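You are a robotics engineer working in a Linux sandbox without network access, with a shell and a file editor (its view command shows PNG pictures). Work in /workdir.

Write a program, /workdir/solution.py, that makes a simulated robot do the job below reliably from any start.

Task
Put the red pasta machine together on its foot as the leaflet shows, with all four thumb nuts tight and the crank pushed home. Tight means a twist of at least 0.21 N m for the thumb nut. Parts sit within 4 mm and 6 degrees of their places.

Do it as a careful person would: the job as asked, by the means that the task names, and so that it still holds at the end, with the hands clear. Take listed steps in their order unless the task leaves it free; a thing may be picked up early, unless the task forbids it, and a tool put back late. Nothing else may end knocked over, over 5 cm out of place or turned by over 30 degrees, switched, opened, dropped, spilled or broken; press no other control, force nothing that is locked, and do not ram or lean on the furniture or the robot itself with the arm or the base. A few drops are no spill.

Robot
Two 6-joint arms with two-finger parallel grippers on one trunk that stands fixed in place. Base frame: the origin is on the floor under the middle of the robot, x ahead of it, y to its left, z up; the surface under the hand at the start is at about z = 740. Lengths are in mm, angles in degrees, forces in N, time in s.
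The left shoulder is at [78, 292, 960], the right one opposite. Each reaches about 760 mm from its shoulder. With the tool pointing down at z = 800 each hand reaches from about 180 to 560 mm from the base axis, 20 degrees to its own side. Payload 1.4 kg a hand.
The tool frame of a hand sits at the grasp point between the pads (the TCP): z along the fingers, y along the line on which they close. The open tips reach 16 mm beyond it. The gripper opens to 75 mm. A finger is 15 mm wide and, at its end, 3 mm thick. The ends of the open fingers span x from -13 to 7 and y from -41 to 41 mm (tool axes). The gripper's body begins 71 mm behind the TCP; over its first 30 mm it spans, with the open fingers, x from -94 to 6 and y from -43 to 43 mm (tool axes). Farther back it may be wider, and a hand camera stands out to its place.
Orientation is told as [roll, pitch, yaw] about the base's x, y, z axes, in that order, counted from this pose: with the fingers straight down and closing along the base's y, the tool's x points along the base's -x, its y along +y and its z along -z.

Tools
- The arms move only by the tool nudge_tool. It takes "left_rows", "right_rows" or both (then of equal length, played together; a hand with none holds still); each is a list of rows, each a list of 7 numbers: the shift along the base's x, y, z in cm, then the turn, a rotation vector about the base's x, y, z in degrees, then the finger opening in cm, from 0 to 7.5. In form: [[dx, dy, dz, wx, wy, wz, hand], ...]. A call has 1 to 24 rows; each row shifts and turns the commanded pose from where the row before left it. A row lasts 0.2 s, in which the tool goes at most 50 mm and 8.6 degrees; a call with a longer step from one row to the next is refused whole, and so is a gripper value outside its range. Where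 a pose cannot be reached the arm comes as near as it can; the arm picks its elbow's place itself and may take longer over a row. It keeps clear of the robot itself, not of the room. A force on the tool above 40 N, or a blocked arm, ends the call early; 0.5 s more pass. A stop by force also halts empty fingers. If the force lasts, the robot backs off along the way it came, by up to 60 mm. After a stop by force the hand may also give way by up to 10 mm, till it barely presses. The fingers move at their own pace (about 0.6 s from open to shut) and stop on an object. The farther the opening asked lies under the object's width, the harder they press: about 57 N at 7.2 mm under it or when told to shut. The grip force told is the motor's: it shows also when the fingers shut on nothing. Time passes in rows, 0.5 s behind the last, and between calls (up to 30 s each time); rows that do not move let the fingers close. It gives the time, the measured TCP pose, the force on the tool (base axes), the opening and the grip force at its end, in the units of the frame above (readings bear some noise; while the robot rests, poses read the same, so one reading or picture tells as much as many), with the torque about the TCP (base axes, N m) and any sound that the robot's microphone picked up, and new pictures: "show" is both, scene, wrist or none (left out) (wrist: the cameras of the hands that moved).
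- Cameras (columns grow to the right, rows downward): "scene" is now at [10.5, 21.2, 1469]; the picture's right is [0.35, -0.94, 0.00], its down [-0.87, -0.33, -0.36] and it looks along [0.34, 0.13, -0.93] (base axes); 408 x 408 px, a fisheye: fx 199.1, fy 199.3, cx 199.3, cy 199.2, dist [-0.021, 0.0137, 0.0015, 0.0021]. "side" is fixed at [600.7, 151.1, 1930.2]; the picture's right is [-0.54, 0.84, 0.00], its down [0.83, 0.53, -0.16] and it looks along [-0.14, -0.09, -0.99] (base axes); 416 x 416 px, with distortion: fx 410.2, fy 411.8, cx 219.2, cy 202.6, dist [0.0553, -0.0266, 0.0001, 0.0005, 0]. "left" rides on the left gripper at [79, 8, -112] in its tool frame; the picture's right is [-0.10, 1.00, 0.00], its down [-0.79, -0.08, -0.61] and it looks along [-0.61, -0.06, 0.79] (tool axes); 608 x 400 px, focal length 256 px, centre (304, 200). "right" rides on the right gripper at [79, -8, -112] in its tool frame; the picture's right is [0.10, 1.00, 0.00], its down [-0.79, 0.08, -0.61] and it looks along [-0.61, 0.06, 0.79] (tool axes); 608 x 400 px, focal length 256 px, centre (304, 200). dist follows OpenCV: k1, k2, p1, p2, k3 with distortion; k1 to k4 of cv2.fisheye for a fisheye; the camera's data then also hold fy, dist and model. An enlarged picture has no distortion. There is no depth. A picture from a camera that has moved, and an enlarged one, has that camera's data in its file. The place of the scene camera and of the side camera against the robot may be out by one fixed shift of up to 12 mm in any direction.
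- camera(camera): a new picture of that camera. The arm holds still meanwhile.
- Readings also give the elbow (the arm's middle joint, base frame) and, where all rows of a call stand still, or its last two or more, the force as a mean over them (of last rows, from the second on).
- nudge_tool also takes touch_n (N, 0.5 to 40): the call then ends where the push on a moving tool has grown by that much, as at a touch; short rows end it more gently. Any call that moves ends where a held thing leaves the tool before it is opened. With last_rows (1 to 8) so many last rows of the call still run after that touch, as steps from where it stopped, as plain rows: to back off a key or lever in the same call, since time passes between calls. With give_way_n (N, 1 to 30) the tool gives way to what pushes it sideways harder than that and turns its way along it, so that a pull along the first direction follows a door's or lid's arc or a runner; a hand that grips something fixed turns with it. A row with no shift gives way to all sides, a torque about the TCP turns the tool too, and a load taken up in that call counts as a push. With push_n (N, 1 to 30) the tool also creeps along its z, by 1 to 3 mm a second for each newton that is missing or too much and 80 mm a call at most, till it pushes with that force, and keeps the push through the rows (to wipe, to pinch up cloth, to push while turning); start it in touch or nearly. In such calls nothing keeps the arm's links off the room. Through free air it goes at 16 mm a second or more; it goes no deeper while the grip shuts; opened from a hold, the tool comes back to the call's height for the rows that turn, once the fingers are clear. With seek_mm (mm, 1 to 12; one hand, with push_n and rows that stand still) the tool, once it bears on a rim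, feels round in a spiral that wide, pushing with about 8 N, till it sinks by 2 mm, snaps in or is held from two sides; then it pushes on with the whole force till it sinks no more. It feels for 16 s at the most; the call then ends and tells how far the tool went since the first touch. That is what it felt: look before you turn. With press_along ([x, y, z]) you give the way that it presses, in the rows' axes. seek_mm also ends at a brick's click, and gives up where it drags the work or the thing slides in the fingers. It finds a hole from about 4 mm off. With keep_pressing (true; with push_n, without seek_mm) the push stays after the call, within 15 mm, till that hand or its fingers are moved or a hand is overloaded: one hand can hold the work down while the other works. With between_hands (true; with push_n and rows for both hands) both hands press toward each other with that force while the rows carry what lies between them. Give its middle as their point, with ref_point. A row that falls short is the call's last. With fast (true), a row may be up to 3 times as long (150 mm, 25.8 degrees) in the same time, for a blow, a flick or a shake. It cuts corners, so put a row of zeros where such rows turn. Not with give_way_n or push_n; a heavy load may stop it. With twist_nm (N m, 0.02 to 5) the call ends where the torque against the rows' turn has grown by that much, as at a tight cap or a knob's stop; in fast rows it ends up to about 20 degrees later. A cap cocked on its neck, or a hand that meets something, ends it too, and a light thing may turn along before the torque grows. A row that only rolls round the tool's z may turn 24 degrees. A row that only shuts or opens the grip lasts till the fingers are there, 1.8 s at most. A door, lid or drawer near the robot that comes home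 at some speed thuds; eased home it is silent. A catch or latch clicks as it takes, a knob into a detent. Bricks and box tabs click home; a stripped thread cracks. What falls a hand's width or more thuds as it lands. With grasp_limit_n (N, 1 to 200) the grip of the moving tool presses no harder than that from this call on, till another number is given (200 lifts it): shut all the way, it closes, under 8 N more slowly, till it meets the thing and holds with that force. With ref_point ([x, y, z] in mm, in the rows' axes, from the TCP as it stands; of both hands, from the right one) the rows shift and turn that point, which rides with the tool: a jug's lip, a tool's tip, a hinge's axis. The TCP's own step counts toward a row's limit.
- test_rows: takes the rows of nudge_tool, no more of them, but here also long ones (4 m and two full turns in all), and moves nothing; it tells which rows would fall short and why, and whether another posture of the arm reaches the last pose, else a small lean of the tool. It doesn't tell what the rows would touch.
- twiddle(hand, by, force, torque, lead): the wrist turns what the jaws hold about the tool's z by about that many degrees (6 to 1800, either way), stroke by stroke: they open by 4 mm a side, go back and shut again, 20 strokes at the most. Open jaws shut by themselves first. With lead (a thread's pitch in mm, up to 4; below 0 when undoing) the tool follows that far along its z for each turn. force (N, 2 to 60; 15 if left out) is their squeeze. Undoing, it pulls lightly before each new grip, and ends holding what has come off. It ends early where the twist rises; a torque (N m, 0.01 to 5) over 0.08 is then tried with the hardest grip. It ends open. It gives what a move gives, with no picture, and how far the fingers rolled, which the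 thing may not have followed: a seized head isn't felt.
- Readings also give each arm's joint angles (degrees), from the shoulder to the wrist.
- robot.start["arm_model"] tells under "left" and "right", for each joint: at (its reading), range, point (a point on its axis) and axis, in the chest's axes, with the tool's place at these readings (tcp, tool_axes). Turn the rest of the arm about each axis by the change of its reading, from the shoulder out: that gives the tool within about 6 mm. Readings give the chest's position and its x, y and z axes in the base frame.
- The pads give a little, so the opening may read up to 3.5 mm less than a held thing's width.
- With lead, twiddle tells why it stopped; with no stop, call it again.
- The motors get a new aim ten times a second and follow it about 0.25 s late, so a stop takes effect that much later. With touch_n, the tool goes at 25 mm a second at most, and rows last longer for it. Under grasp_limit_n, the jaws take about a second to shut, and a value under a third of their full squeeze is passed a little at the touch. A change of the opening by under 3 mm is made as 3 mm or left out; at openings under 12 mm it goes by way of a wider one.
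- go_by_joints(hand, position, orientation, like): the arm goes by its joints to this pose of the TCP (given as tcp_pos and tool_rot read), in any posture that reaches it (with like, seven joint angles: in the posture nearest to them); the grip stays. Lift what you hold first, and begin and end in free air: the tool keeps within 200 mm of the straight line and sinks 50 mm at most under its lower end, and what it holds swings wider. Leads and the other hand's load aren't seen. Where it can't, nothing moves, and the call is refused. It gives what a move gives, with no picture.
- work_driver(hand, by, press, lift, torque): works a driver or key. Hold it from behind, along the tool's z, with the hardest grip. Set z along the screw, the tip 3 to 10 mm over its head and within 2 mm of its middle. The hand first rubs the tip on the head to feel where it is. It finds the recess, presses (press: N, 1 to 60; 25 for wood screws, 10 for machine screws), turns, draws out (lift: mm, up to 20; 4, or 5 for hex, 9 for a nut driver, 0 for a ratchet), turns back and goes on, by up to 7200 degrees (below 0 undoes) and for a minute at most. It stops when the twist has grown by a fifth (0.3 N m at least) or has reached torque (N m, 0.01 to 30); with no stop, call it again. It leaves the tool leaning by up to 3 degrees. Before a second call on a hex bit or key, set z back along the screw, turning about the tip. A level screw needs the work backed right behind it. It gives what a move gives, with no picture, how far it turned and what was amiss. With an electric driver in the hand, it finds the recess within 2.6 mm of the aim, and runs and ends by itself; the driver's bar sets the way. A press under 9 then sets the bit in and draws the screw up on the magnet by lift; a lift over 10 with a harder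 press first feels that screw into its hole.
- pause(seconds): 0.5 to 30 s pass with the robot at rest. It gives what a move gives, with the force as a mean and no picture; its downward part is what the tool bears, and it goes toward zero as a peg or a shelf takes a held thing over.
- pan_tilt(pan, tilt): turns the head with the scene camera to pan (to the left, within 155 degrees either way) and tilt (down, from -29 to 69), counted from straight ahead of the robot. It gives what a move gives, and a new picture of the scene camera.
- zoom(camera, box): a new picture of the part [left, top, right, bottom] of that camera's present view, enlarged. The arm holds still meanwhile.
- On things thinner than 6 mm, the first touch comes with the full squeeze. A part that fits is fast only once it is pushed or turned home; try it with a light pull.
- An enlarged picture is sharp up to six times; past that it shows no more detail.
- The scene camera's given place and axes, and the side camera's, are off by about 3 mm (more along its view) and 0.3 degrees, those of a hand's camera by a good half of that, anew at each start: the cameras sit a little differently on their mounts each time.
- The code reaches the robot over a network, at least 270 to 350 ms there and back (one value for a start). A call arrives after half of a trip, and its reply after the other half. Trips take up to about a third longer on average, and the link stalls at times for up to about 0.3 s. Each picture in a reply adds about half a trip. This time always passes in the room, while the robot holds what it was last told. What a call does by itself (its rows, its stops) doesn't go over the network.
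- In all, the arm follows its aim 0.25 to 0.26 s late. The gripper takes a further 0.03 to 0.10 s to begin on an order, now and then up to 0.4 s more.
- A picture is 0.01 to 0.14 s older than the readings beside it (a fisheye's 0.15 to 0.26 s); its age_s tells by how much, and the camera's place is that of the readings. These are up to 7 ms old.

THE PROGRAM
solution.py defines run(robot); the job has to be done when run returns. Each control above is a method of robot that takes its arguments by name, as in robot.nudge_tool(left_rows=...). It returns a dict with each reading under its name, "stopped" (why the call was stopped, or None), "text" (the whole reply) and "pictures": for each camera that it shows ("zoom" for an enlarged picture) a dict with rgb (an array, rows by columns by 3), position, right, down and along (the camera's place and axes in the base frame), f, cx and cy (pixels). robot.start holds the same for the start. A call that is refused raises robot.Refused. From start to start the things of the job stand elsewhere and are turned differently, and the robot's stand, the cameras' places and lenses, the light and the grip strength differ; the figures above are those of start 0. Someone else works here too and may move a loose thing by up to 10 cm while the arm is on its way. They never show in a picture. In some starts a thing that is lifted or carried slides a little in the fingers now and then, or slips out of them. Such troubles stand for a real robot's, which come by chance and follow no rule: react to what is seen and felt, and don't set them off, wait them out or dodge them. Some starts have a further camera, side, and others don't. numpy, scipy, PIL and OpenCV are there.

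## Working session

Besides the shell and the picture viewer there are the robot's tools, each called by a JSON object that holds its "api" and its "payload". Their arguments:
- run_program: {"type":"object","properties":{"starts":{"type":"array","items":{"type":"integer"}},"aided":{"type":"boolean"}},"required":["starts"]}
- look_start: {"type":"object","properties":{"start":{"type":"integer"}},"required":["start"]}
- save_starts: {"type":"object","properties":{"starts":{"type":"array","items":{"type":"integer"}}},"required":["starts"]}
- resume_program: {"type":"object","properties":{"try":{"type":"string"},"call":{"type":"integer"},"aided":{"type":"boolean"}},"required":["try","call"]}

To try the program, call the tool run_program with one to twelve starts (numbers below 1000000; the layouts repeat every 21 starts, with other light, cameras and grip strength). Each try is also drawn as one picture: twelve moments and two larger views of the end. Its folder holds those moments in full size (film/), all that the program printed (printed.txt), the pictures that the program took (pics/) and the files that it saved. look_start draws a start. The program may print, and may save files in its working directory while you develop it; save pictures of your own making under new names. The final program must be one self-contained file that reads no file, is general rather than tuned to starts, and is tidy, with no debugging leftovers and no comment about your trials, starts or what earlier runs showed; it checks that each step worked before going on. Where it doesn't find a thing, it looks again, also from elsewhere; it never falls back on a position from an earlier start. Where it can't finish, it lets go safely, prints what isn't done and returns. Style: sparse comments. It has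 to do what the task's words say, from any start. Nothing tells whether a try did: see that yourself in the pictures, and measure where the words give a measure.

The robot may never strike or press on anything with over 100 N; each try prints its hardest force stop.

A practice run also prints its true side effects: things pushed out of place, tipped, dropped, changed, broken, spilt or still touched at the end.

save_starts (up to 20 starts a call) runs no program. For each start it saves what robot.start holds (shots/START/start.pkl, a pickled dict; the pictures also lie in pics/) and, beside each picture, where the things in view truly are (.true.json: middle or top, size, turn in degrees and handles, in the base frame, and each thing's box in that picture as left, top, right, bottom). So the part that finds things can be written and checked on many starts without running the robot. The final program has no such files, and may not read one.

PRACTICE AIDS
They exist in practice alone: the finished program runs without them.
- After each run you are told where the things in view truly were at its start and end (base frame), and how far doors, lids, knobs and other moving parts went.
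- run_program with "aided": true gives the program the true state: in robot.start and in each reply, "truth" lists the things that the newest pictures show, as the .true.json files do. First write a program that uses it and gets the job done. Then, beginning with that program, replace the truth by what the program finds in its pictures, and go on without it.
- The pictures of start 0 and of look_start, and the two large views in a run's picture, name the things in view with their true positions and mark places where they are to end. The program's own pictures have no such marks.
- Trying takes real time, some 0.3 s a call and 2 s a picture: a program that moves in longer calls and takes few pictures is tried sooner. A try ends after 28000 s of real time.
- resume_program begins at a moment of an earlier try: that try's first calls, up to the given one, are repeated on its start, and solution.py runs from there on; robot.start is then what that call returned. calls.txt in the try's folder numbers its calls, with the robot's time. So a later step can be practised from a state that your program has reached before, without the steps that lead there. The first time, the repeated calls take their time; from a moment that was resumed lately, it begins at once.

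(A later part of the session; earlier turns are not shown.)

```bash
cd /workdir && cat src/g_plan.py
```

```text
# ---------------------------------------------------------------- grasps

PINCH, TIPS = np.array([-1.0, 0.0, 9.0]), np.array([0.0, 0.0, 16.0])
LENS, GAZE = np.array([79.0, 0.0, -112.0]), np.array([-0.61, 0.0, 0.79])
HANDLE = np.array([0.0, -30.0, -58.4])
X, Y, Z = EYE


def finger_balls():
    """Balls that fill a finger: centre, radius and the margin to keep."""
    balls = []
    for z in (14.5, 11.5, 8, 4, -1, -7, -14, -23, -34, -46, -58):
        far, inner, outer = (np.interp(-z, -FINGER[:, 0], FINGER[:, i]) for i in (1, 2, 3))
        r = (outer - inner) / 2
        count = int((FINGER_EDGE - far - 2 * r) / (1.6 * r + 2)) + 2
        balls += [(x, inner + r, z, r, 0.04 * (14.5 - z)) for x in np.linspace(far + r, FINGER_EDGE - r, count)]
    return np.array(balls)


FINGER_BALLS = finger_balls()
# Link, centre and radius with the margin to keep.
ARM_BALLS = np.array([(6, x, y, -77, 17) for x in np.linspace(-83, -5, 5) for y in np.linspace(-34, 34, 5)]
                     + [(6, -44, 0, z, 36) for z in (-105, -130, -155)] + [(6, -84, 0, -95, 20), (6, 85, 0, -120, 24)]
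                     + [(6, x, 0, -122, 13) for x in (0, 18, 36, 54)]
                     + [(4, 0, 0, 0, 46), (3, 70, 0, -74, 50), (3, 60, 0, -30, 48), (3, 0, 0, 0, 50), (2, 0, 0, 0, 55)]
                     + [(2, x, 0, 60, 48) for x in (40, 90, 140, 190)] + [(1, 0, 0, z, 52) for z in (80, 140, 200)], float)


def carried(places, points):
    """Points as each of an array of poses carries them."""
    return np.einsum('nij,kj->nki', places[:, :3, :3], points, optimize=True) + places[:, None, :3, 3]


def finger_centres(tools, widths):
    sides = [carried(tools, FINGER_BALLS[:, :3] * (1, s, 1)) + (s * widths / 2 * tools[:, :3, 1].T).T[:, None] for s in BOTH]
    return np.concatenate(sides, 1)


def sites(kind):
    """Where a part can be pinched: point, closing axis, width, cost, and whether that serves only to fetch it."""
    def signed(*values):
        return sorted({s * v for v in values for s in BOTH})

    def around(point, axis, width, cost, step=15, rough=False):
        return [(point, rot(axis * a) @ X, width, cost, rough) for a in range(0, 180, step)]

    if kind in FRAMES:
        return ([((x, 0, z), Y, 22, abs(x) / 12 + (z > 50), abs(x) > 35) for x in signed(0, 16, 30, 47) for z in (54, 47)]
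                + [((x, 0, 31), Y, 22, 4, True) for x in signed(47)]
                + [((0, 19, 30), X, 32 if kind == 'dial frame' else 22, 5, True), ((0, -2, 31), Z, 62, 5, False)])
    if kind == 'chute':
        return [((0, y, z), X, 52, abs(y) / 12 + z - 9, abs(y) > 45) for y in signed(0, 20, 40, 58) for z in (8, 9.5, 11)]
    if kind == 'scraper':
        return ([((0, y, z), X, 4, abs(y) / 20 + z / 3 - 3, abs(y) > 50) for y in signed(0, 20, 40, 66) for z in (10, 12)]
                + [((x, y, 7.5), Z, 15, 5, abs(y) > 50) for x in signed(3) for y in signed(0, 40, 64)])
    if kind == 'bearing':
        return ([((x, 0, z), Y, 14, 1.5 * (x == 0) + z / 4 - 5, False) for x in signed(0, 6.5) for z in (21, 24)]
                + [((0, 0, z), X, 23, 2, False) for z in (12, 22)] + [((0, 0, 6), Y, 14, 2, False), ((0, 0, 15), Z, 30, 4, True)])
    if kind == 'roller':
        return [s for y in signed(0, 14, 35, 62) for s in around((0, y, 0), Y, 25, abs(y) / 7, 12, abs(y) > 20)]
    if kind == 'yoke':
        return ([((x, 0, 24.5), Y, 22, abs(x) / 12, abs(x) > 35) for x in signed(0, 16, 30, 47)]
                + [((x, 0, 26.4), Z, 11, 5, False) for x in signed(14)])
    if kind == 'nut':
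        return around((0, 0, 12), Z, 27.5, 0) + [((0, 0, 8.5), Z, 17, 3, True)]
    if kind == 'hopper':
        return ([((0, y, z), Y, 3.2, 1, False) for y in signed(71.7) for z in (24, 28)]
                + [((0, y, 33), X, 58.8, 1 + abs(y) / 20, False) for y in signed(0, 25, 50)]
                + [((s * 25.2, y, 28), ry(s * 20) @ X, 2.6, 3 + abs(y) / 25, False) for s in BOTH for y in signed(0, 40)])
    return (around((0, -9, 0), Y, 20, 2, 15, True) + around(HANDLE, Y, 19.2, 1, 10) + around(HANDLE - 16 * Y, Y, 19.2, 2, 10)
            + [((0, -7.5, z), Y, 4.7, 2, True) for z in (-20, -32)])


class Grasps:
    """Tool poses in a part's frame that pinch it without touching it elsewhere."""

    def __init__(self, kind):
        rows = []
        for point, axis, width, cost, rough in sites(kind):
            first = unit(np.cross(axis, Z if abs(axis[2]) < 0.999 else Y))
            backs = (0,) if kind == 'chute' else (0, 3)
            for along, y, back in itertools.product([rot(axis * a) @ first for a in range(0, 360, 9)], (axis, -axis), backs):
                turn = np.c_[np.cross(y, along), y, along]
                rows.append((pose(turn, point - turn @ PINCH - back * along), width, cost + back / 2, rough))
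        tools, widths, costs, rough = map(np.array, zip(*rows))
        free = (SHAPES[kind].distance(finger_centres(tools, widths + 4)) > np.tile(FINGER_BALLS[:, 3], 2) + 0.3).all(1)
        near = ARM_BALLS[ARM_BALLS[:, 0] == 6]
        free &= (SHAPES[kind].distance(carried(tools, near[:, 1:4])) > near[:, 4]).all(1)
        if kind == 'scraper':
            ends = carried(np.linalg.inv(tools), np.array([(0, -83, 7), (0, 83, 7)])) - LENS
            costs = costs + 4 * ~((unit(ends) @ GAZE > 0.82) & (ends[..., 0] > -70)).any(1)
        self.tools, self.widths, self.costs, self.rough = tools[free], widths[free], costs[free], rough[free]
        self.grips, self.spans = self.tools, self.widths

    def slanted(self, shape, reached):
        """The same grips, taken at a slant: the part turns as the pads close on it."""
        angles = np.array([(a, b) for a in (0, -15, 15, -29, 29, -42, 42) for b in (0, -20, 20, -40, 40) if 0 < np.hypot(a, b) < 52])
        tools = self.tools[:, None] @ np.array([nudged(np.eye(4), (0, 0, 0, a, 0, b), PINCH) for a, b in angles])
        i, j = np.nonzero(reached(tools))
        tools, spans, caught = tools[i, j], np.full(len(i), np.inf), np.zeros((len(i), 2), bool)
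        pads = np.tile((FINGER_BALLS[:, 2] < 10) & (FINGER_BALLS[:, 2] > -8), 2)
        for extra in np.arange(44, -8, -4):
            gaps = shape.distance(finger_centres(tools, (self.widths[i] + extra).clip(0))) - np.tile(FINGER_BALLS[:, 3], 2)
            spans = np.where((gaps.min(1) > -0.3) & ((extra == 44) | (spans == self.widths[i] + extra + 4)), self.widths[i] + extra, spans)
            caught |= (pads & (gaps < -0.5)).reshape(len(i), 2, len(FINGER_BALLS)).any(2)
        good = caught.all(1) & (spans < 68)
        other, i, j = copy.copy(self), i[good], j[good]
        other.tools, other.spans, other.grips, other.widths = tools[good], spans[good], self.tools[i], self.widths[i]
        other.costs, other.rough = self.costs[i] + 2 + (norm(angles[j] * (1, 0.7), axis=1) / 13) ** 2, np.ones(len(i), bool)
        return other

    def scooped(self):
        """Grips with which a hand that lies on its side tips a standing scraper onto its lower finger."""
        tips, rows = carried(self.tools, TIPS[None])[:, 0], []
        for i in np.flatnonzero((self.widths == 4) & (self.tools[:, 2, 2] < -0.85) & (tips[:, 2] > 5.9) & (tips[:, 2] < 7.5)):
            for s, tilt, yaw in itertools.product(BOTH, (45, 52, 59), (0, -14, 14)):
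                turn = rz(yaw) @ ry(s * tilt) @ self.tools[i, :3, :3]
                at = (-2 * s, tips[i, 1], 0.5 + 12 * abs(turn[2, 1]) + 6 * abs(turn[2, 0]))
                rows.append((pose(turn, at - turn @ TIPS), self.tools[i], self.costs[i] + (tilt / 14) ** 2 + abs(yaw) / 7))
        other = copy.copy(self)
        other.tools, other.grips, other.costs = map(np.array, zip(*rows))
        other.widths, other.spans, other.rough = (np.full(len(rows), value) for value in (4.0, 12.0, True))
        return other


def way_out(tools):
    """The steepest way up that keeps the fingers in their planes."""
    y = tools[..., :3, 1]
    return unit(UP - y * y[..., 2:] - 0.05 * tools[..., :3, 2])


def raised(tools, by):
    tools = tools.copy()
    tools[..., :3, 3] += by
    return tools


# ---------------------------------------------------------------- planning

ROOMY, HOVER, OTHER_ARM = 10.0, 45.0, 265.0
PARK = np.array([-8.0, -25, 108, 75, 90, 0])
ALOFT = np.array([-6.0, -25, 100, 25, 90, 0])


class Target:
    """A pose to bring a part to, from so far along a direction; the hand may have to shift on from there."""

    def __init__(self, place, cost=0.0, entry=30.0, way=UP, seat=None, turned=False, onward=None):
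        self.place, self.cost, self.entry, self.way = place, cost, entry, way
        self.seat, self.final, self.turned, self.onward = seat, seat is not None, turned, onward

    def gate(self):
        return shifted(self.place, (self.entry - 14) * self.way)

    def adopt(self, place, axis):
        """Takes over how a part is turned about an axis round which it looks the same."""
        turn = pose(rot(axis * (rotvec(inv(self.place) @ place) @ axis)))
        self.place, self.seat = self.place @ turn, self.seat @ turn


class Move:
    """A pinch, told in the part's frame, and where the part goes with it."""

    def __init__(self, arm, grasps, index, gap, target, cost):
        self.arm, self.gap, self.target, self.cost = arm, gap, target, cost
        self.tool, self.grip, self.rough = grasps.tools[index], grasps.grips[index], grasps.rough[index]
        self.width, self.span = grasps.widths[index], grasps.spans[index]


Push = collections.namedtuple('Push', 'cost arm tool normal width shift at')


def pushed(thing, at, shift):
    """Where a part gets when a point of it is shifted over the table; pushed off its middle, it trails round."""
    point = apply(thing.place, at)
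    out = (point - thing.middle()) * (1, 1, 0)
    out *= 1 + (0.6 * thing.shape.radius) ** 2 / max(out @ out, 1)
    turn = np.degrees(np.arctan2(np.cross(out, shift)[2], 1e-3 + out @ (out + shift)))
    return nudged(thing.place, np.r_[shift, turn * UP], point)


def stroke_costs(wrist, reached):
    """The cost of a short stroke from each of the evenly turned poses along the last axis, going clockwise."""
    free, steps = reached, 0
    for k in range(1, 11):
        free = free & np.roll(reached & (np.abs(wrist - np.roll(wrist, -1, -1)) < 60), k, -1)
        steps = steps + free
    return np.where(steps >= 3, 0.6 * (10 - steps), np.inf)


class Planner:
    def __init__(self, bench, arms):
        self.bench, self.arms, self.known = bench, arms, {}

    def grasps(self, kind):
            self.known[kind] = Grasps(kind)
        return self.known[kind]

    def clearance(self, centres, radii, but=(), cap=ROOMY, table=True):
        """The least gap, up to cap, between each row of balls and the room."""
        points, radii = centres.reshape(-1, 3), np.broadcast_to(radii, centres.shape[:2]).ravel()
        above = points[:, 2] - TABLE_Z - radii
        gaps = np.minimum(cap, above + np.minimum(3, 3 * above + 2)) if table else np.full(len(points), float(cap))
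        for normal, level in self.bench.walls:
            gaps = np.minimum(gaps, level - 5 - points @ normal - radii)
        x, y, z = points.T.copy()
        for shape, place in self.bench.bodies(but) + [(TRUNK, np.eye(4))]:
            corners = apply(place, shape.corners)
            low, high, reach = corners.min(0), corners.max(0), radii + cap
            i = np.flatnonzero((z - reach < high[2]) & (y - reach < high[1]) & (y + reach > low[1]))
            i = i[(x[i] - reach[i] < high[0]) & (x[i] + reach[i] > low[0])]
            local = apply(inv(place), points[i])
            for piece in shape.pieces if len(i) else []:
                j = np.flatnonzero(np.maximum(piece.low - local, local - piece.high).max(1) < reach[i])
                gaps[i[j]] = np.minimum(gaps[i[j]], piece.distance(local[j]) - radii[i[j]])
        return gaps.reshape(centres.shape[:2]).min(1)

    def arm_clearance(self, arm, q, widths, but=(), cap=ROOMY, load=None):
        """The same for an arm in each of the postures q, its fingers at each of the widths, with a load in its hand."""
        links = arm.links(q)
        centres = [carried(links[k], ARM_BALLS[ARM_BALLS[:, 0] == k, 1:4]) for k in (6, 4, 3, 2, 1)]
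        centres += [finger_centres(links[6], w + np.zeros(len(q))) for w in widths]
        radii = np.r_[ARM_BALLS[:, 4], np.tile(FINGER_BALLS[:, 3] + FINGER_BALLS[:, 4], 2 * len(widths))]
        centres = np.concatenate(centres, 1)
        room = np.minimum(self.clearance(centres, radii, but, cap), (centres[..., 1] * arm.side - radii).min(1) + OTHER_ARM)
        return room if load is None else np.minimum(room, self.clearance(carried(links[6], load), 2.0, but, cap))

    def route(self, arm, goal, opening):
        """The corners of a way through joint space that keeps clear of the room."""
        held = [arm.held] if arm.held else []
        load = apply(arm.in_hand, arm.held.shape.at[::len(arm.held.shape.at) // 90]) if held else None
        widths, nodes = {arm.width, max(opening, arm.width)}, [arm.q, goal]
        for q in nodes[:2]:
            tool = arm.tool(q)
            back = unit((arm.tool(PARK)[:3, 3] - tool[:3, 3]) * (1, 1, 0))
            options = [arm.joints(shifted(tool, up * UP + pull * back)) for up, pull in ((45, 0), (100, 15), (160, 70))]
            options += [q - (0, a, 0, 0, 0, 0) for a in (7, 18)] + [np.r_[q[0], PARK[1:k], q[k:]] for k in (4, 6)]
            nodes += [option for option in options if slack(option) > 2]
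        nodes = np.array(nodes + [PARK])
        ends = arm.tool(nodes[:2])[:, :3, 3]
        rooms = self.arm_clearance(arm, nodes[:2], widths, held, 28, load)
        costs = norm((nodes[:, None] - nodes) * (8, 8, 7, 6, 5, 5), axis=2) / 40 + 3
        checked = set()
        while True:
            before, way = dijkstra(costs, indices=1, return_predecessors=True)[1], [0]
            while way[-1] != 1:
                way.append(before[way[-1]])
            fresh = {tuple(sorted(edge)) for edge in zip(way, way[1:])} - checked
            if not fresh:
                return nodes[way[1:]]
            for a, b in fresh:
                path = np.array(arm.sweep(nodes[a], nodes[b], 14))
                away = norm(arm.tool(path)[:, None, :3, 3] - ends, axis=2)
                wanted = np.maximum(rooms + 0.25 * away, np.minimum(rooms + away - 20, 8)).min(1).clip(None, 30) - 2
                lack = wanted - self.arm_clearance(arm, path, widths, held, 28, load)
                costs[a, b] = costs[b, a] = costs[a, b] + 3 * lack.max().clip(0)
            checked |= fresh

    def strain(self, arm, tools, away, elbow=30, least=2.5):
        """Postures for tool poses, and how awkward they are there and a way off; inf out of reach."""
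        q, off = arm.joints(tools), arm.joints(raised(tools, away))
        spare = np.minimum(slack(q), slack(off) + 1)
        with np.errstate(invalid='ignore'):
            cost = ((14 - spare).clip(0) / 3 + (50 - q[..., 2]).clip(0) / 10 + (np.abs(q[..., 4] - 90) / 50) ** 4
< truncated lines 268-366 >
...ble(points, 15).all(1), self.clearance(points, 0, [thing], 45, False), 0)
        room[(self.bench.floor(points) > TABLE_Z).any(1)] = 0
        room = np.minimum(room, self.bench.foot.shape.distance(apply(inv(self.bench.foot.place), points)).min(1) / 1.6)
        places, room = places[room > 14], room[room > 14]
        chosen = np.argsort(-room - 35 * RANDOM.random(len(room)))
        return [Target(places[i], 60 / room[i]) for i in chosen[:count * 4]]

    def finishing_costs(self, thing, goals, spots):
        """What it would cost to take a part from each spot to its goal, going by reach alone at the spot."""
        grasps, places = self.grasps(thing.kind), np.array([s.place for s in spots])
        best = np.full(len(spots), np.inf)
        for arm in self.arms:
            among = np.flatnonzero(~grasps.rough)
            costs = self.drops(arm, thing, grasps.tools[among], grasps.widths[among], grasps.costs[among], goals, 30, 0, 1000).min(1)
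            i = np.argsort(costs)[:min(np.isfinite(costs).sum(), 150)]
            if len(i):
                tools = places[:, None] @ grasps.tools[among[i]]
                low = carried(tools.reshape(-1, 4, 4), LOWEST)[..., 2].min(1).reshape(tools.shape[:2]) < TABLE_Z + 0.7
                best = np.minimum(best, (self.strain(arm, tools, HOVER * UP)[1] + costs[i] + np.where(low, np.inf, 0)).min(1))
        return best

    def waystations(self, thing, goals):
        """Spots to set a part down at, each with what it would still cost from there."""
        nearest = nearest_rest(thing)
        spots = self.spots(thing, [RESTS[thing.kind][0]] + [nearest] * (nearest is not RESTS[thing.kind][0]))
        left = self.finishing_costs(thing, goals, spots) if spots else np.array([])
        good = np.array([s.place for s, cost in zip(spots, left) if np.isfinite(cost)])
        for spot, cost in zip(spots, left):
            if np.isinf(cost):
                apart = (3 - np.einsum('nij,ij->n', good[:, :3, :3], spot.place[:3, :3])
                         + norm(good[:, :3, 3] - spot.place[:3, 3], axis=1) / 150).min() if len(good) else 0
                cost = 25 + 3 * apart
            spot.cost += cost
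        return spots

    def stroke(self, nut):
        """The arm and the tool poses of the longest stroke that turns a nut clockwise on its stud."""
        best = (0, None, None)
        for arm, tilt in itertools.product(self.arms, range(-54, 55, 9)):
            turns = [rz(a) @ ry(tilt) @ DOWN for a in range(0, -720, -6)]
            tools = np.array([pose(turn, apply(nut.place, (0, 0, 12)) - turn @ PINCH) for turn in turns])
            q, cost = self.strain(arm, tools, -10 * UP, 40, 8)
            free = np.isfinite(cost)
            if free.any():
                free[free] = self.arm_clearance(arm, q[free], [28, 48], [nut], 6) > 0.5
            first = 0
            for i in np.flatnonzero(free):
                first = first if i and free[i - 1] and np.abs(q[i] - q[i - 1]).max() < 25 else i
                start = max(first, i - 32)
                worth = (i - start) / (1 + cost[start:i + 1].mean() / 12)
                best = max(best, (worth, arm, tools[start:i + 1]), key=lambda b: b[0])
        if not best[0]:
            raise Trouble('the nut cannot be turned')
        return best[1:]

    def pushing_grip(self, crank, seat):
        """The arm and the grip on the crank's hub with which it is best pushed in."""
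        grasps, push, best = self.grasps('crank'), np.r_[seat[:3, 1], 0, 0, 0], (np.inf, None, None)
        among = np.flatnonzero(norm(carried(grasps.tools, PINCH[None])[:, 0, ::2], axis=1) < 4)
        for arm in self.arms:
            costs = self.picks(arm, crank, seat, grasps, among)[0] / 3 + crank.shunned(arm, grasps.tools[among])
            for i in np.flatnonzero(np.isfinite(costs)):
                q = arm.joints(seat @ grasps.tools[among[i]])
                cost = costs[i] + 100 * np.abs(torques(arm.side, q, seat[:3, 3], push)[3:]).max() + (16 - slack(q)).clip(0)
                best = min(best, (cost, arm, grasps.tools[among[i]]), key=lambda b: b[0])
        if best[1] is None:
            raise Trouble('the crank cannot be pushed')
        return best[1:]

    def plan(self, thing, goals, aside=False):
        """The next move for a part: to its goal or, where that is out of reach or awkward, to a better place."""
        grasps = self.grasps(thing.kind)
        options = self.pickable(thing, grasps, thing.place)
        direct = None if aside else self.best_move(thing, grasps, options, goals)
        if direct and direct.cost < 13 + 6 * (thing.moves + (thing.kind == 'crank')):
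            return direct
        moves, tiers = [direct], [(grasps, options)]
        if min((costs[0] for _, costs, _ in options.values()), default=np.inf) > 14 and thing.kind not in ROUND:
            awkward = [grasps.slanted(thing.shape, lambda tools: self.within_reach(thing.place @ tools))]
            awkward += [grasps.scooped()] if thing.kind == 'scraper' else []
            tiers += [(others, self.pickable(thing, others, thing.place)) for others in awkward]
        spots = any(options for _, options in tiers) and self.waystations(thing, goals)
        moves += [self.best_move(thing, grasps, options, spots, 120) for grasps, options in tiers if spots]
        return min(filter(None, moves), key=lambda move: move.cost + move.target.final * (3 - 6 * thing.moves), default=None)

    def within_reach(self, tools):
        low = carried(tools.reshape(-1, 4, 4), LOWEST)[..., 2].min(1).reshape(tools.shape[:-2]) < TABLE_Z
        return ~low & np.any([np.isfinite(self.strain(arm, tools, HOVER * UP)[1]) for arm in self.arms], 0)

    def drag(self, thing):
        """The cost of sliding a part to where it can be pinched, and the first push on the way there."""
        start, queue, visited = thing.place, [(0.0, 0.0, thing.place, None, False)], []
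        points = [thing.shape.middle + y * Y for y in ((0, -64, 64) if thing.kind == 'scraper' else (0,))]
        while queue and len(visited) < 24:
            _, cost, place, first, there = queue.pop(int(np.argmin([entry[0] for entry in queue])))
            if there:
                return cost, first
            if any(norm(offset(place, other)) < 14 for other in visited):
                continue
            visited.append(place)
            thing.place = place
            hardship = self.hardship(thing, place) if first else np.inf
            if np.isfinite(hardship):
                queue.append((0.4 * (cost + 1.5 * hardship) - 6, cost + 1.5 * hardship, place, first, True))
            tries = itertools.product(range(0, 360, 15), points) if hardship > 12 else []
            for push in [p for a, at in tries for p in self.pushes(thing, rz(a) @ X, at, self.arms)]:
                (x, y, _), total = apply(place, push.at) + push.shift, cost + push.cost + 3
                behind, beside, _ = apply(inv(self.bench.foot.place), (x, y, 0))
                remote = max(np.hypot(x - 60, abs(y) - 300) - 590, 0) / 4 + max(190 - abs(beside), 0) / 4 * (behind > 0)
                queue.append((0.4 * total + remote, total, pushed(thing, push.at, push.shift), first or push, False))
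            thing.place = start
        return min([(cost, first) for _, cost, _, first, there in queue if there], key=lambda r: r[0], default=(np.inf, None))

    def pushes(self, thing, way, at, arms, like=None):
        """The best pushes along a way through a point of a part, one for each arm and length; a given tool pose is best kept."""
        points, heading = apply(thing.place, thing.shape.at), rz(np.degrees(np.arctan2(way[1], way[0])))
        at_end = norm(at - thing.shape.middle) > 1
        if at_end and abs(way @ thing.place[:3, 1]) > 0.72:
            return []
        track = carried(np.array([pushed(thing, at, far * way) for far in PUSH_LENGTHS]), thing.shape.at[::len(points) // 60])
        lane = np.where(self.bench.on_table(track, 20).all(1), self.clearance(track, 0, [thing], 25, False), -np.inf)
        lengths, found = PUSH_LENGTHS[np.cumprod(lane > min(3, lane[0] - 1)) > 0][:5 if at_end else None], []
        points, normals = points[np.abs((points - apply(thing.place, at)) @ heading[:, 1]) < 2], PUSH_NORMALS @ heading.T
        tools = raised(pose(heading) @ PUSH_TOOLS, points[np.argmin(normals @ points.T, 1)])
        costs = PUSH_COSTS if like is None else PUSH_COSTS + 5 * norm(tools[:, :3, :3] - like[:3, :3], axis=(1, 2))
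        for arm in arms if len(lengths) > 1 else []:
            i, worst, room = np.arange(len(tools)), np.zeros(len(tools)), np.full(len(tools), 8.0)
            for far, spare in zip(lengths, lane):
                q, strain = self.strain(arm, raised(tools[i], far * way - 5 * (not far) * normals[i]), 38 * UP, 25, 2)
                worst[i] = np.maximum(worst[i], strain)
                chosen = np.argsort((costs + worst + 50 / room ** 2)[i])[:min(np.isfinite(strain).sum(), 150 if far else 1200)]
                i, q = i[chosen], q[chosen]
                if len(i):
                    room[i] = np.minimum(room[i], 2 + self.arm_clearance(arm, q, [PUSH_WIDTHS[i]], [thing] * bool(far), 6))
                    i = i[room[i] > 1]
                if not len(i):
                    break
                if far:
                    total = (costs * (0.6 + far / 100) + worst + 50 / room ** 2)[i] + 20 / max(spare, 2)
                    total += 5 * self.unseen(thing, apply(thing.place, at), raised(tools[i], 25 * UP))
                    k = i[np.argmin(total)]
                    found.append(Push(total.min(), arm, tools[k], normals[k], PUSH_WIDTHS[k], far * way, at))
        return found


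def push_poses():
    """Tool poses that touch the origin to push it along x: with the back of the shut fingers, or with both as a fork."""
    backs = [(ry(-12) @ rz(-90 * s) @ DOWN, (x, s * np.interp(-z, -FINGER[:, 0], FINGER[:, 3]), z), 0, cost)
             for s in BOTH for x, z, cost in ((1.5, 12, 12), (-1, 9, 5), (-4, 4, 2), (-7, -2, 0))]
    forks = [(rz(180) @ DOWN, (FINGER_EDGE, 0, 8), 14, 1), (ry(-42) @ DOWN, (-13, 0, 8), 14, 1),
             (ry(-90) @ DOWN, (-1, 0, 16), 14, 3), (rx(180) @ ry(-90) @ DOWN, (1, 0, 16), 14, 3)]
    rows = []
    for (square, contact, width, cost), slope, yaw in itertools.product(
            backs + forks, (14, 17, 20, 23, 26, 30, *range(35, 100, 7)), (0, -13, 13)):
        for swing in range(-24, 25, 8) if width else range(-63, 64, 9):
            face = rz(yaw) @ ry(90 - slope)
            turn, skew = face @ rx(swing) @ square, abs(yaw) / 5 + (swing / 12) ** 2 * bool(width)
            rows.append((pose(turn, -turn @ contact), face[:, 0], width,
                         cost + skew + (max(36 - slope, 0) / 7) ** 2 + max(slope - 70, 0) / 7))
    return map(np.array, zip(*rows))


PUSH_TOOLS, PUSH_NORMALS, PUSH_WIDTHS, PUSH_COSTS = push_poses()
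PUSH_LENGTHS = np.array([0, 15, 30, 50, 70, 95, 120.0])
RANDOM = np.random.default_rng(1)
# The corners of the hand that can be lowest.
LOWEST = np.array([(6, 0, 16), (-6, 0, 16), (-25, 0, -5), (-65, 0, -38), (-100, 0, -62), (110, 0, -105)], float)


# ---------------------------------------------------------------- the leaflet's steps

# Per part: how far from its seat it meets narrow places, with how much it feels along x and y at each,
# and how closely it has to be aimed at the first.
GATES = {'dial frame': ({STUD_TOP: (1, 1)}, (1.2, 1.2, 1, 2, 2, 1.5)), 'crank frame': ({STUD_TOP: (1, 1)}, (1.2, 1.2, 1, 2, 2, 1.5)),
         'chute': ({62: (0.4, 1), 4: (1, 0.4)}, (2, 1.0, 1, 2.5, 3, 1.2)),
         'scraper': ({22: (1, 0.4), 12: (0.5, 1)}, (1.1, 1.2, 1, 0.7, 4, 0.5)),
         'bearing': ({10: (1, 1)}, (1.0, 1.0, 1, 2.5, 2.5, 1.5)),
         'roller': ({18: (1, 0.6), 6.4: (0.4, 1)}, (1.3, 1.0, 1, 1.5, 8, 0.8)),
         'yoke': ({41.5: (1, 1)}, (1.2, 1.2, 1, 2, 2, 1.5)), 'nut': ({9.5: (1, 1)}, (0.8, 0.8, 1, 2.5, 2.5, 20)),
         'hopper': ({9: (1, 1)}, (1.3, 1.3, 1, 1.5, 3, 0.9)), 'crank': ({21.4: (1, 1)}, (1.2, 1, 1.2, 2, 10, 2))}


ROUND = {'nut': Z, 'roller': Y, 'crank': Y}


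def misfit(thing, seat):
    """How far a part is from its seat; 1 is as far as may be. Studs and pins leave it little room sideways."""
    turn = rotvec(inv(seat) @ thing.place) * (1 - ROUND.get(thing.kind, 0))
    off = thing.middle() - apply(seat, thing.shape.middle)
    sideways = 5.5 if thing.kind in (*FRAMES, 'yoke', 'hopper') else 3.4
    return max(norm(off[:2]) / sideways, off[2] / (9.5 if thing.kind == 'nut' else 4.3), -off[2] / 6, norm(turn) / 5)


def lead_ins(kind):
    """Ways into a close fit, told at its gate: the pose to land in, then stages of pose, sideways wrench and rows.

    Held askew, the part dips a corner in, and is pushed along till the walls line it up."""
    def dipped(turn, corner, at):
        return pose(turn, at - turn @ corner)

    ways = []
    for a, b in itertools.product(BOTH, BOTH) if kind == 'bearing' else ():
        first = dipped(ry(4.5 * a) @ rx(-6.5 * b), (11.5 * a, 7 * b, 0), (9.9 * a, 5.4 * b, -1.3))
        push = np.array([2.4 * a, 2.4 * b, 0, 0, 0, 0])
        ways.append((first, [(shifted(first, (2 * a, 2 * b, -2.5)), push, 9), (pose(EYE, -5 * UP), push / 2, 5)]))
    for a in BOTH if kind == 'scraper' else ():
        first, push = dipped(ry(22 * a), (2 * a, 0, 0), (0, 0, -0.5)), np.array([2.0 * a, 0, 0, 0, 0, 0])
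        ways.append((first, [(shifted(first, (1.5 * a, 0, -3)), push, 7), (pose(EYE, (0.5 * a, 0, -5)), push / 2, 8)]))
    return ways


def goals_for(kind, seat):
    """The poses in which a part sits right, or from which it drops or swings into its seat."""
    entry = max(GATES[kind][0]) + 14
    if kind == 'crank':
        turned = {a: seat @ pose(ry(a)) for a in range(-110, 111, 10)}
        return [Target(place, abs(a) / 14, entry, -seat[:3, 1], place,
                       onward=apply(turned[np.clip(a, -30, 30)], HANDLE) - apply(place, HANDLE)) for a, place in turned.items()]
    turns = [rz(a) for a in range(0, 360, 15 if kind == 'nut' else PERIOD.get(kind, 360))]
    if kind == 'roller':
        turns = [turn @ ry(a) for turn in turns for a in range(-60, 61, 12)]
    drops = {'chute': (0, 2, 4, 6), 'roller': (0, 6, 12)}.get(kind, (0,))
    return [Target(seat @ pose(turn, drop * UP), drop / 3, entry - drop, UP, seat @ pose(turn), kind == 'nut')
            for turn in turns for drop in drops]


STEPS = [[('dial frame', (0, STUD_Y, 0), 0), ('crank frame', (0, -STUD_Y, 0), 180)],
         [('chute', (0, 0, 0), 0)],
         [('scraper', (a * ROLLER_X, 0, 40), 0) for a in (1, -1)],
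         [('bearing', (a * ROLLER_X, b * STUD_Y, 52), 0) for a in (1, -1) for b in BOTH],
         [('roller', (a * ROLLER_X, 0, 68.1), 0) for a in (1, -1)],
         [('yoke', (0, b * STUD_Y, FRAME_TOP), 0) for b in BOTH],
         [('nut', (a * STUD_X, b * STUD_Y, YOKE_TOP), 0) for a in (1, -1) for b in BOTH],
         [('hopper', (0, 0, YOKE_TOP - 8.2), 0)],
         [('crank', (0, -110, 30), 0)]]
```

```bash
cd /workdir && sed -n 266,368p src/g_plan.py
```

```text
        with np.errstate(invalid='ignore'):
            cost = ((14 - spare).clip(0) / 3 + (50 - q[..., 2]).clip(0) / 10 + (np.abs(q[..., 4] - 90) / 50) ** 4
                    + (np.degrees(np.arccos(-tools[..., 2, 2].clip(-1, 1))) / 36) ** 2)
            return q, np.where((spare > least) & (np.abs(q[..., 4] - 90) < 76) & (q[..., 2] > elbow), cost, np.inf)

    def unseen(self, thing, point, tools):
        """For each tool pose, whether something hides a point of a part from the hand's camera."""
        return depth_along(self.bench.bodies([thing]), point, unit(carried(tools, LENS[None])[:, 0] - point)) < 150

    def picks(self, arm, thing, place, grasps, among):
        """The cost of each of these grasps on a part at a place, and how far the fingers may stand off it."""
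        tools, widths = place @ grasps.tools[among], grasps.spans[among]
        q, cost = self.strain(arm, tools, HOVER * way_out(tools))
        gaps, i = np.zeros(len(among)), np.flatnonzero(np.isfinite(cost))
        if len(i):
            room = self.arm_clearance(arm, q[i], [widths[i], widths[i] + 6], [thing], 6)
            cost[i] += np.where(room > 0.5, 5 / room.clip(0.5), np.inf)
            i = i[room > 0.5]
            gaps[i] = 3
        if len(i):
            tips = finger_centres(tools[i], np.minimum(widths[i] + 18, 75))
            wide = self.clearance(tips, np.tile(FINGER_BALLS[:, 3], 2), [thing], 3, False) > 2.5
            wide &= tips[..., 2].min(1) > TABLE_Z + 0.5
            gaps[i[wide]], cost[i[~wide]] = 9, cost[i[~wide]] + 2
            cost[i] += 5 * self.unseen(thing, apply(place, thing.shape.middle), raised(tools[i], 20 * UP))
            cost[i] += ((40 - q[i, 2]).clip(0) / 6) ** 2
        if len(i) and grasps.tools is not grasps.grips:
            swung = carried(tools[i] @ np.linalg.inv(grasps.grips[among[i]]), thing.shape.at[::len(thing.shape.at) // 40])
            cost[i] += 6 * (self.clearance(swung, 0, [thing], 3, False) < 2)
        return cost + grasps.costs[among], gaps

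    def drops(self, arm, thing, grips, widths, costs, targets, limit=np.inf, leeway=0.0, enough=1):
        """The cost of each pair of a grip and a target; room for the hand is checked till enough cheap ones are found."""
        places, away = np.array([t.place for t in targets]), np.array([t.way * t.entry for t in targets])
        tools = places[None] @ grips[:, None]
        q, cost = self.strain(arm, tools, away, 46 - 8 * leeway, 5.5 - 1.5 * leeway)
        postures = [q]
        if targets[0].final:
            cost = cost + (6 * (tools[..., 2, :3] @ GAZE + 0.5).clip(0)) ** 2
        if targets[0].turned:
            cost = cost + stroke_costs(q[..., 5], np.isfinite(cost))
        if targets[0].onward is not None:
            q, more = self.strain(arm, raised(tools, np.array([t.onward for t in targets])), HOVER * UP, 35, 4 - leeway)
            postures, cost = postures + [q], cost + more / 4
        cost = (cost + costs[:, None] + [t.cost for t in targets]).ravel()
        order, total = np.argsort(cost)[:8000], np.full(len(cost), np.inf)
        for start in range(0, len(order), 200):
            i = order[start:start + 200]
            i = i[cost[i] + 0.8 < min(limit, np.sort(total)[:enough][-1])]
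            if not len(i):
                break
            width = widths[i // len(targets)]
            room = leeway + np.min([self.arm_clearance(arm, q.reshape(-1, 6)[i], [width, width + 5], [thing], 6) for q in postures], 0)
            total[i] = cost[i] + np.where(room > 0.3, 5 / room.clip(0.3), np.inf)
        return np.where(total < limit, total, np.inf).reshape(len(grips), -1)

    def best_target(self, arm, targets, leeway=2.0):
        """The best of the targets for the part in a hand, if it can reach any."""
        if not targets:
            return None
        costs = self.drops(arm, arm.held, inv(arm.in_hand)[None], np.array([arm.width + 2]), np.zeros(1), targets, leeway=leeway)
        return targets[np.argmin(costs)] if np.isfinite(costs).any() else None

    def pickable(self, thing, grasps, place):
        """Per arm, the grasps that it can take on a part at a place: indices, costs and finger gaps."""
        among, options = np.flatnonzero((place @ grasps.tools)[:, 2, 2] < -0.1), {}
        for arm in self.arms:
            cost, gaps = self.picks(arm, thing, place, grasps, among)
            cost += thing.shunned(arm, grasps.tools[among])
            i = np.argsort(cost)[:np.isfinite(cost).sum()]
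            if len(i):
                options[arm] = among[i], cost[i], gaps[i]
        return options

    def hardship(self, thing, place):
        """How hard a part at a place will be to pinch once the machine stands."""
        self.bench.fixtures['machine'] = Thing('machine', self.bench.foot.place)
        options = self.pickable(thing, self.grasps(thing.kind), place)
        del self.bench.fixtures['machine']
        return min((costs[0] for _, costs, _ in options.values()), default=np.inf)

    def best_move(self, thing, grasps, options, targets, most=2000):
        best = None
        for arm, (among, costs, gaps) in options.items():
            i = np.flatnonzero(~(grasps.rough[among] & targets[0].final))[:most]
            if len(i):
                total = self.drops(arm, thing, grasps.grips[among[i]], grasps.widths[among[i]], costs[i], targets,
                                   best.cost if best else np.inf)
                g, t = np.unravel_index(np.argmin(total), total.shape)
                if np.isfinite(total[g, t]):
                    best = Move(arm, grasps, among[i[g]], gaps[i[g]], targets[t], total[g, t])
        return best

    def spots(self, thing, rests, count=140):
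        """Free places on the table's near part to set a part down at."""
        shape, yaws = thing.shape, range(0, 360, 30)
        turned = np.array([self.bench.rested(shape, rz(a) @ r, np.zeros(3)) for r in rests for a in yaws])
        grid = np.mgrid[280:500:25, -500:501:25, :1].reshape(3, -1).T
        places = np.concatenate([raised(turned, at) for at in grid[self.bench.on_table(grid, 35)]])
        points = carried(places, shape.at[::len(shape.at) // 40])
        room = np.where(self.bench.on_table(points, 15).all(1), self.clearance(points, 0, [thing], 45, False), 0)
        room[(self.bench.floor(points) > TABLE_Z).any(1)] = 0
        room = np.minimum(room, self.bench.foot.shape.distance(apply(inv(self.bench.foot.place), points)).min(1) / 1.6)
```

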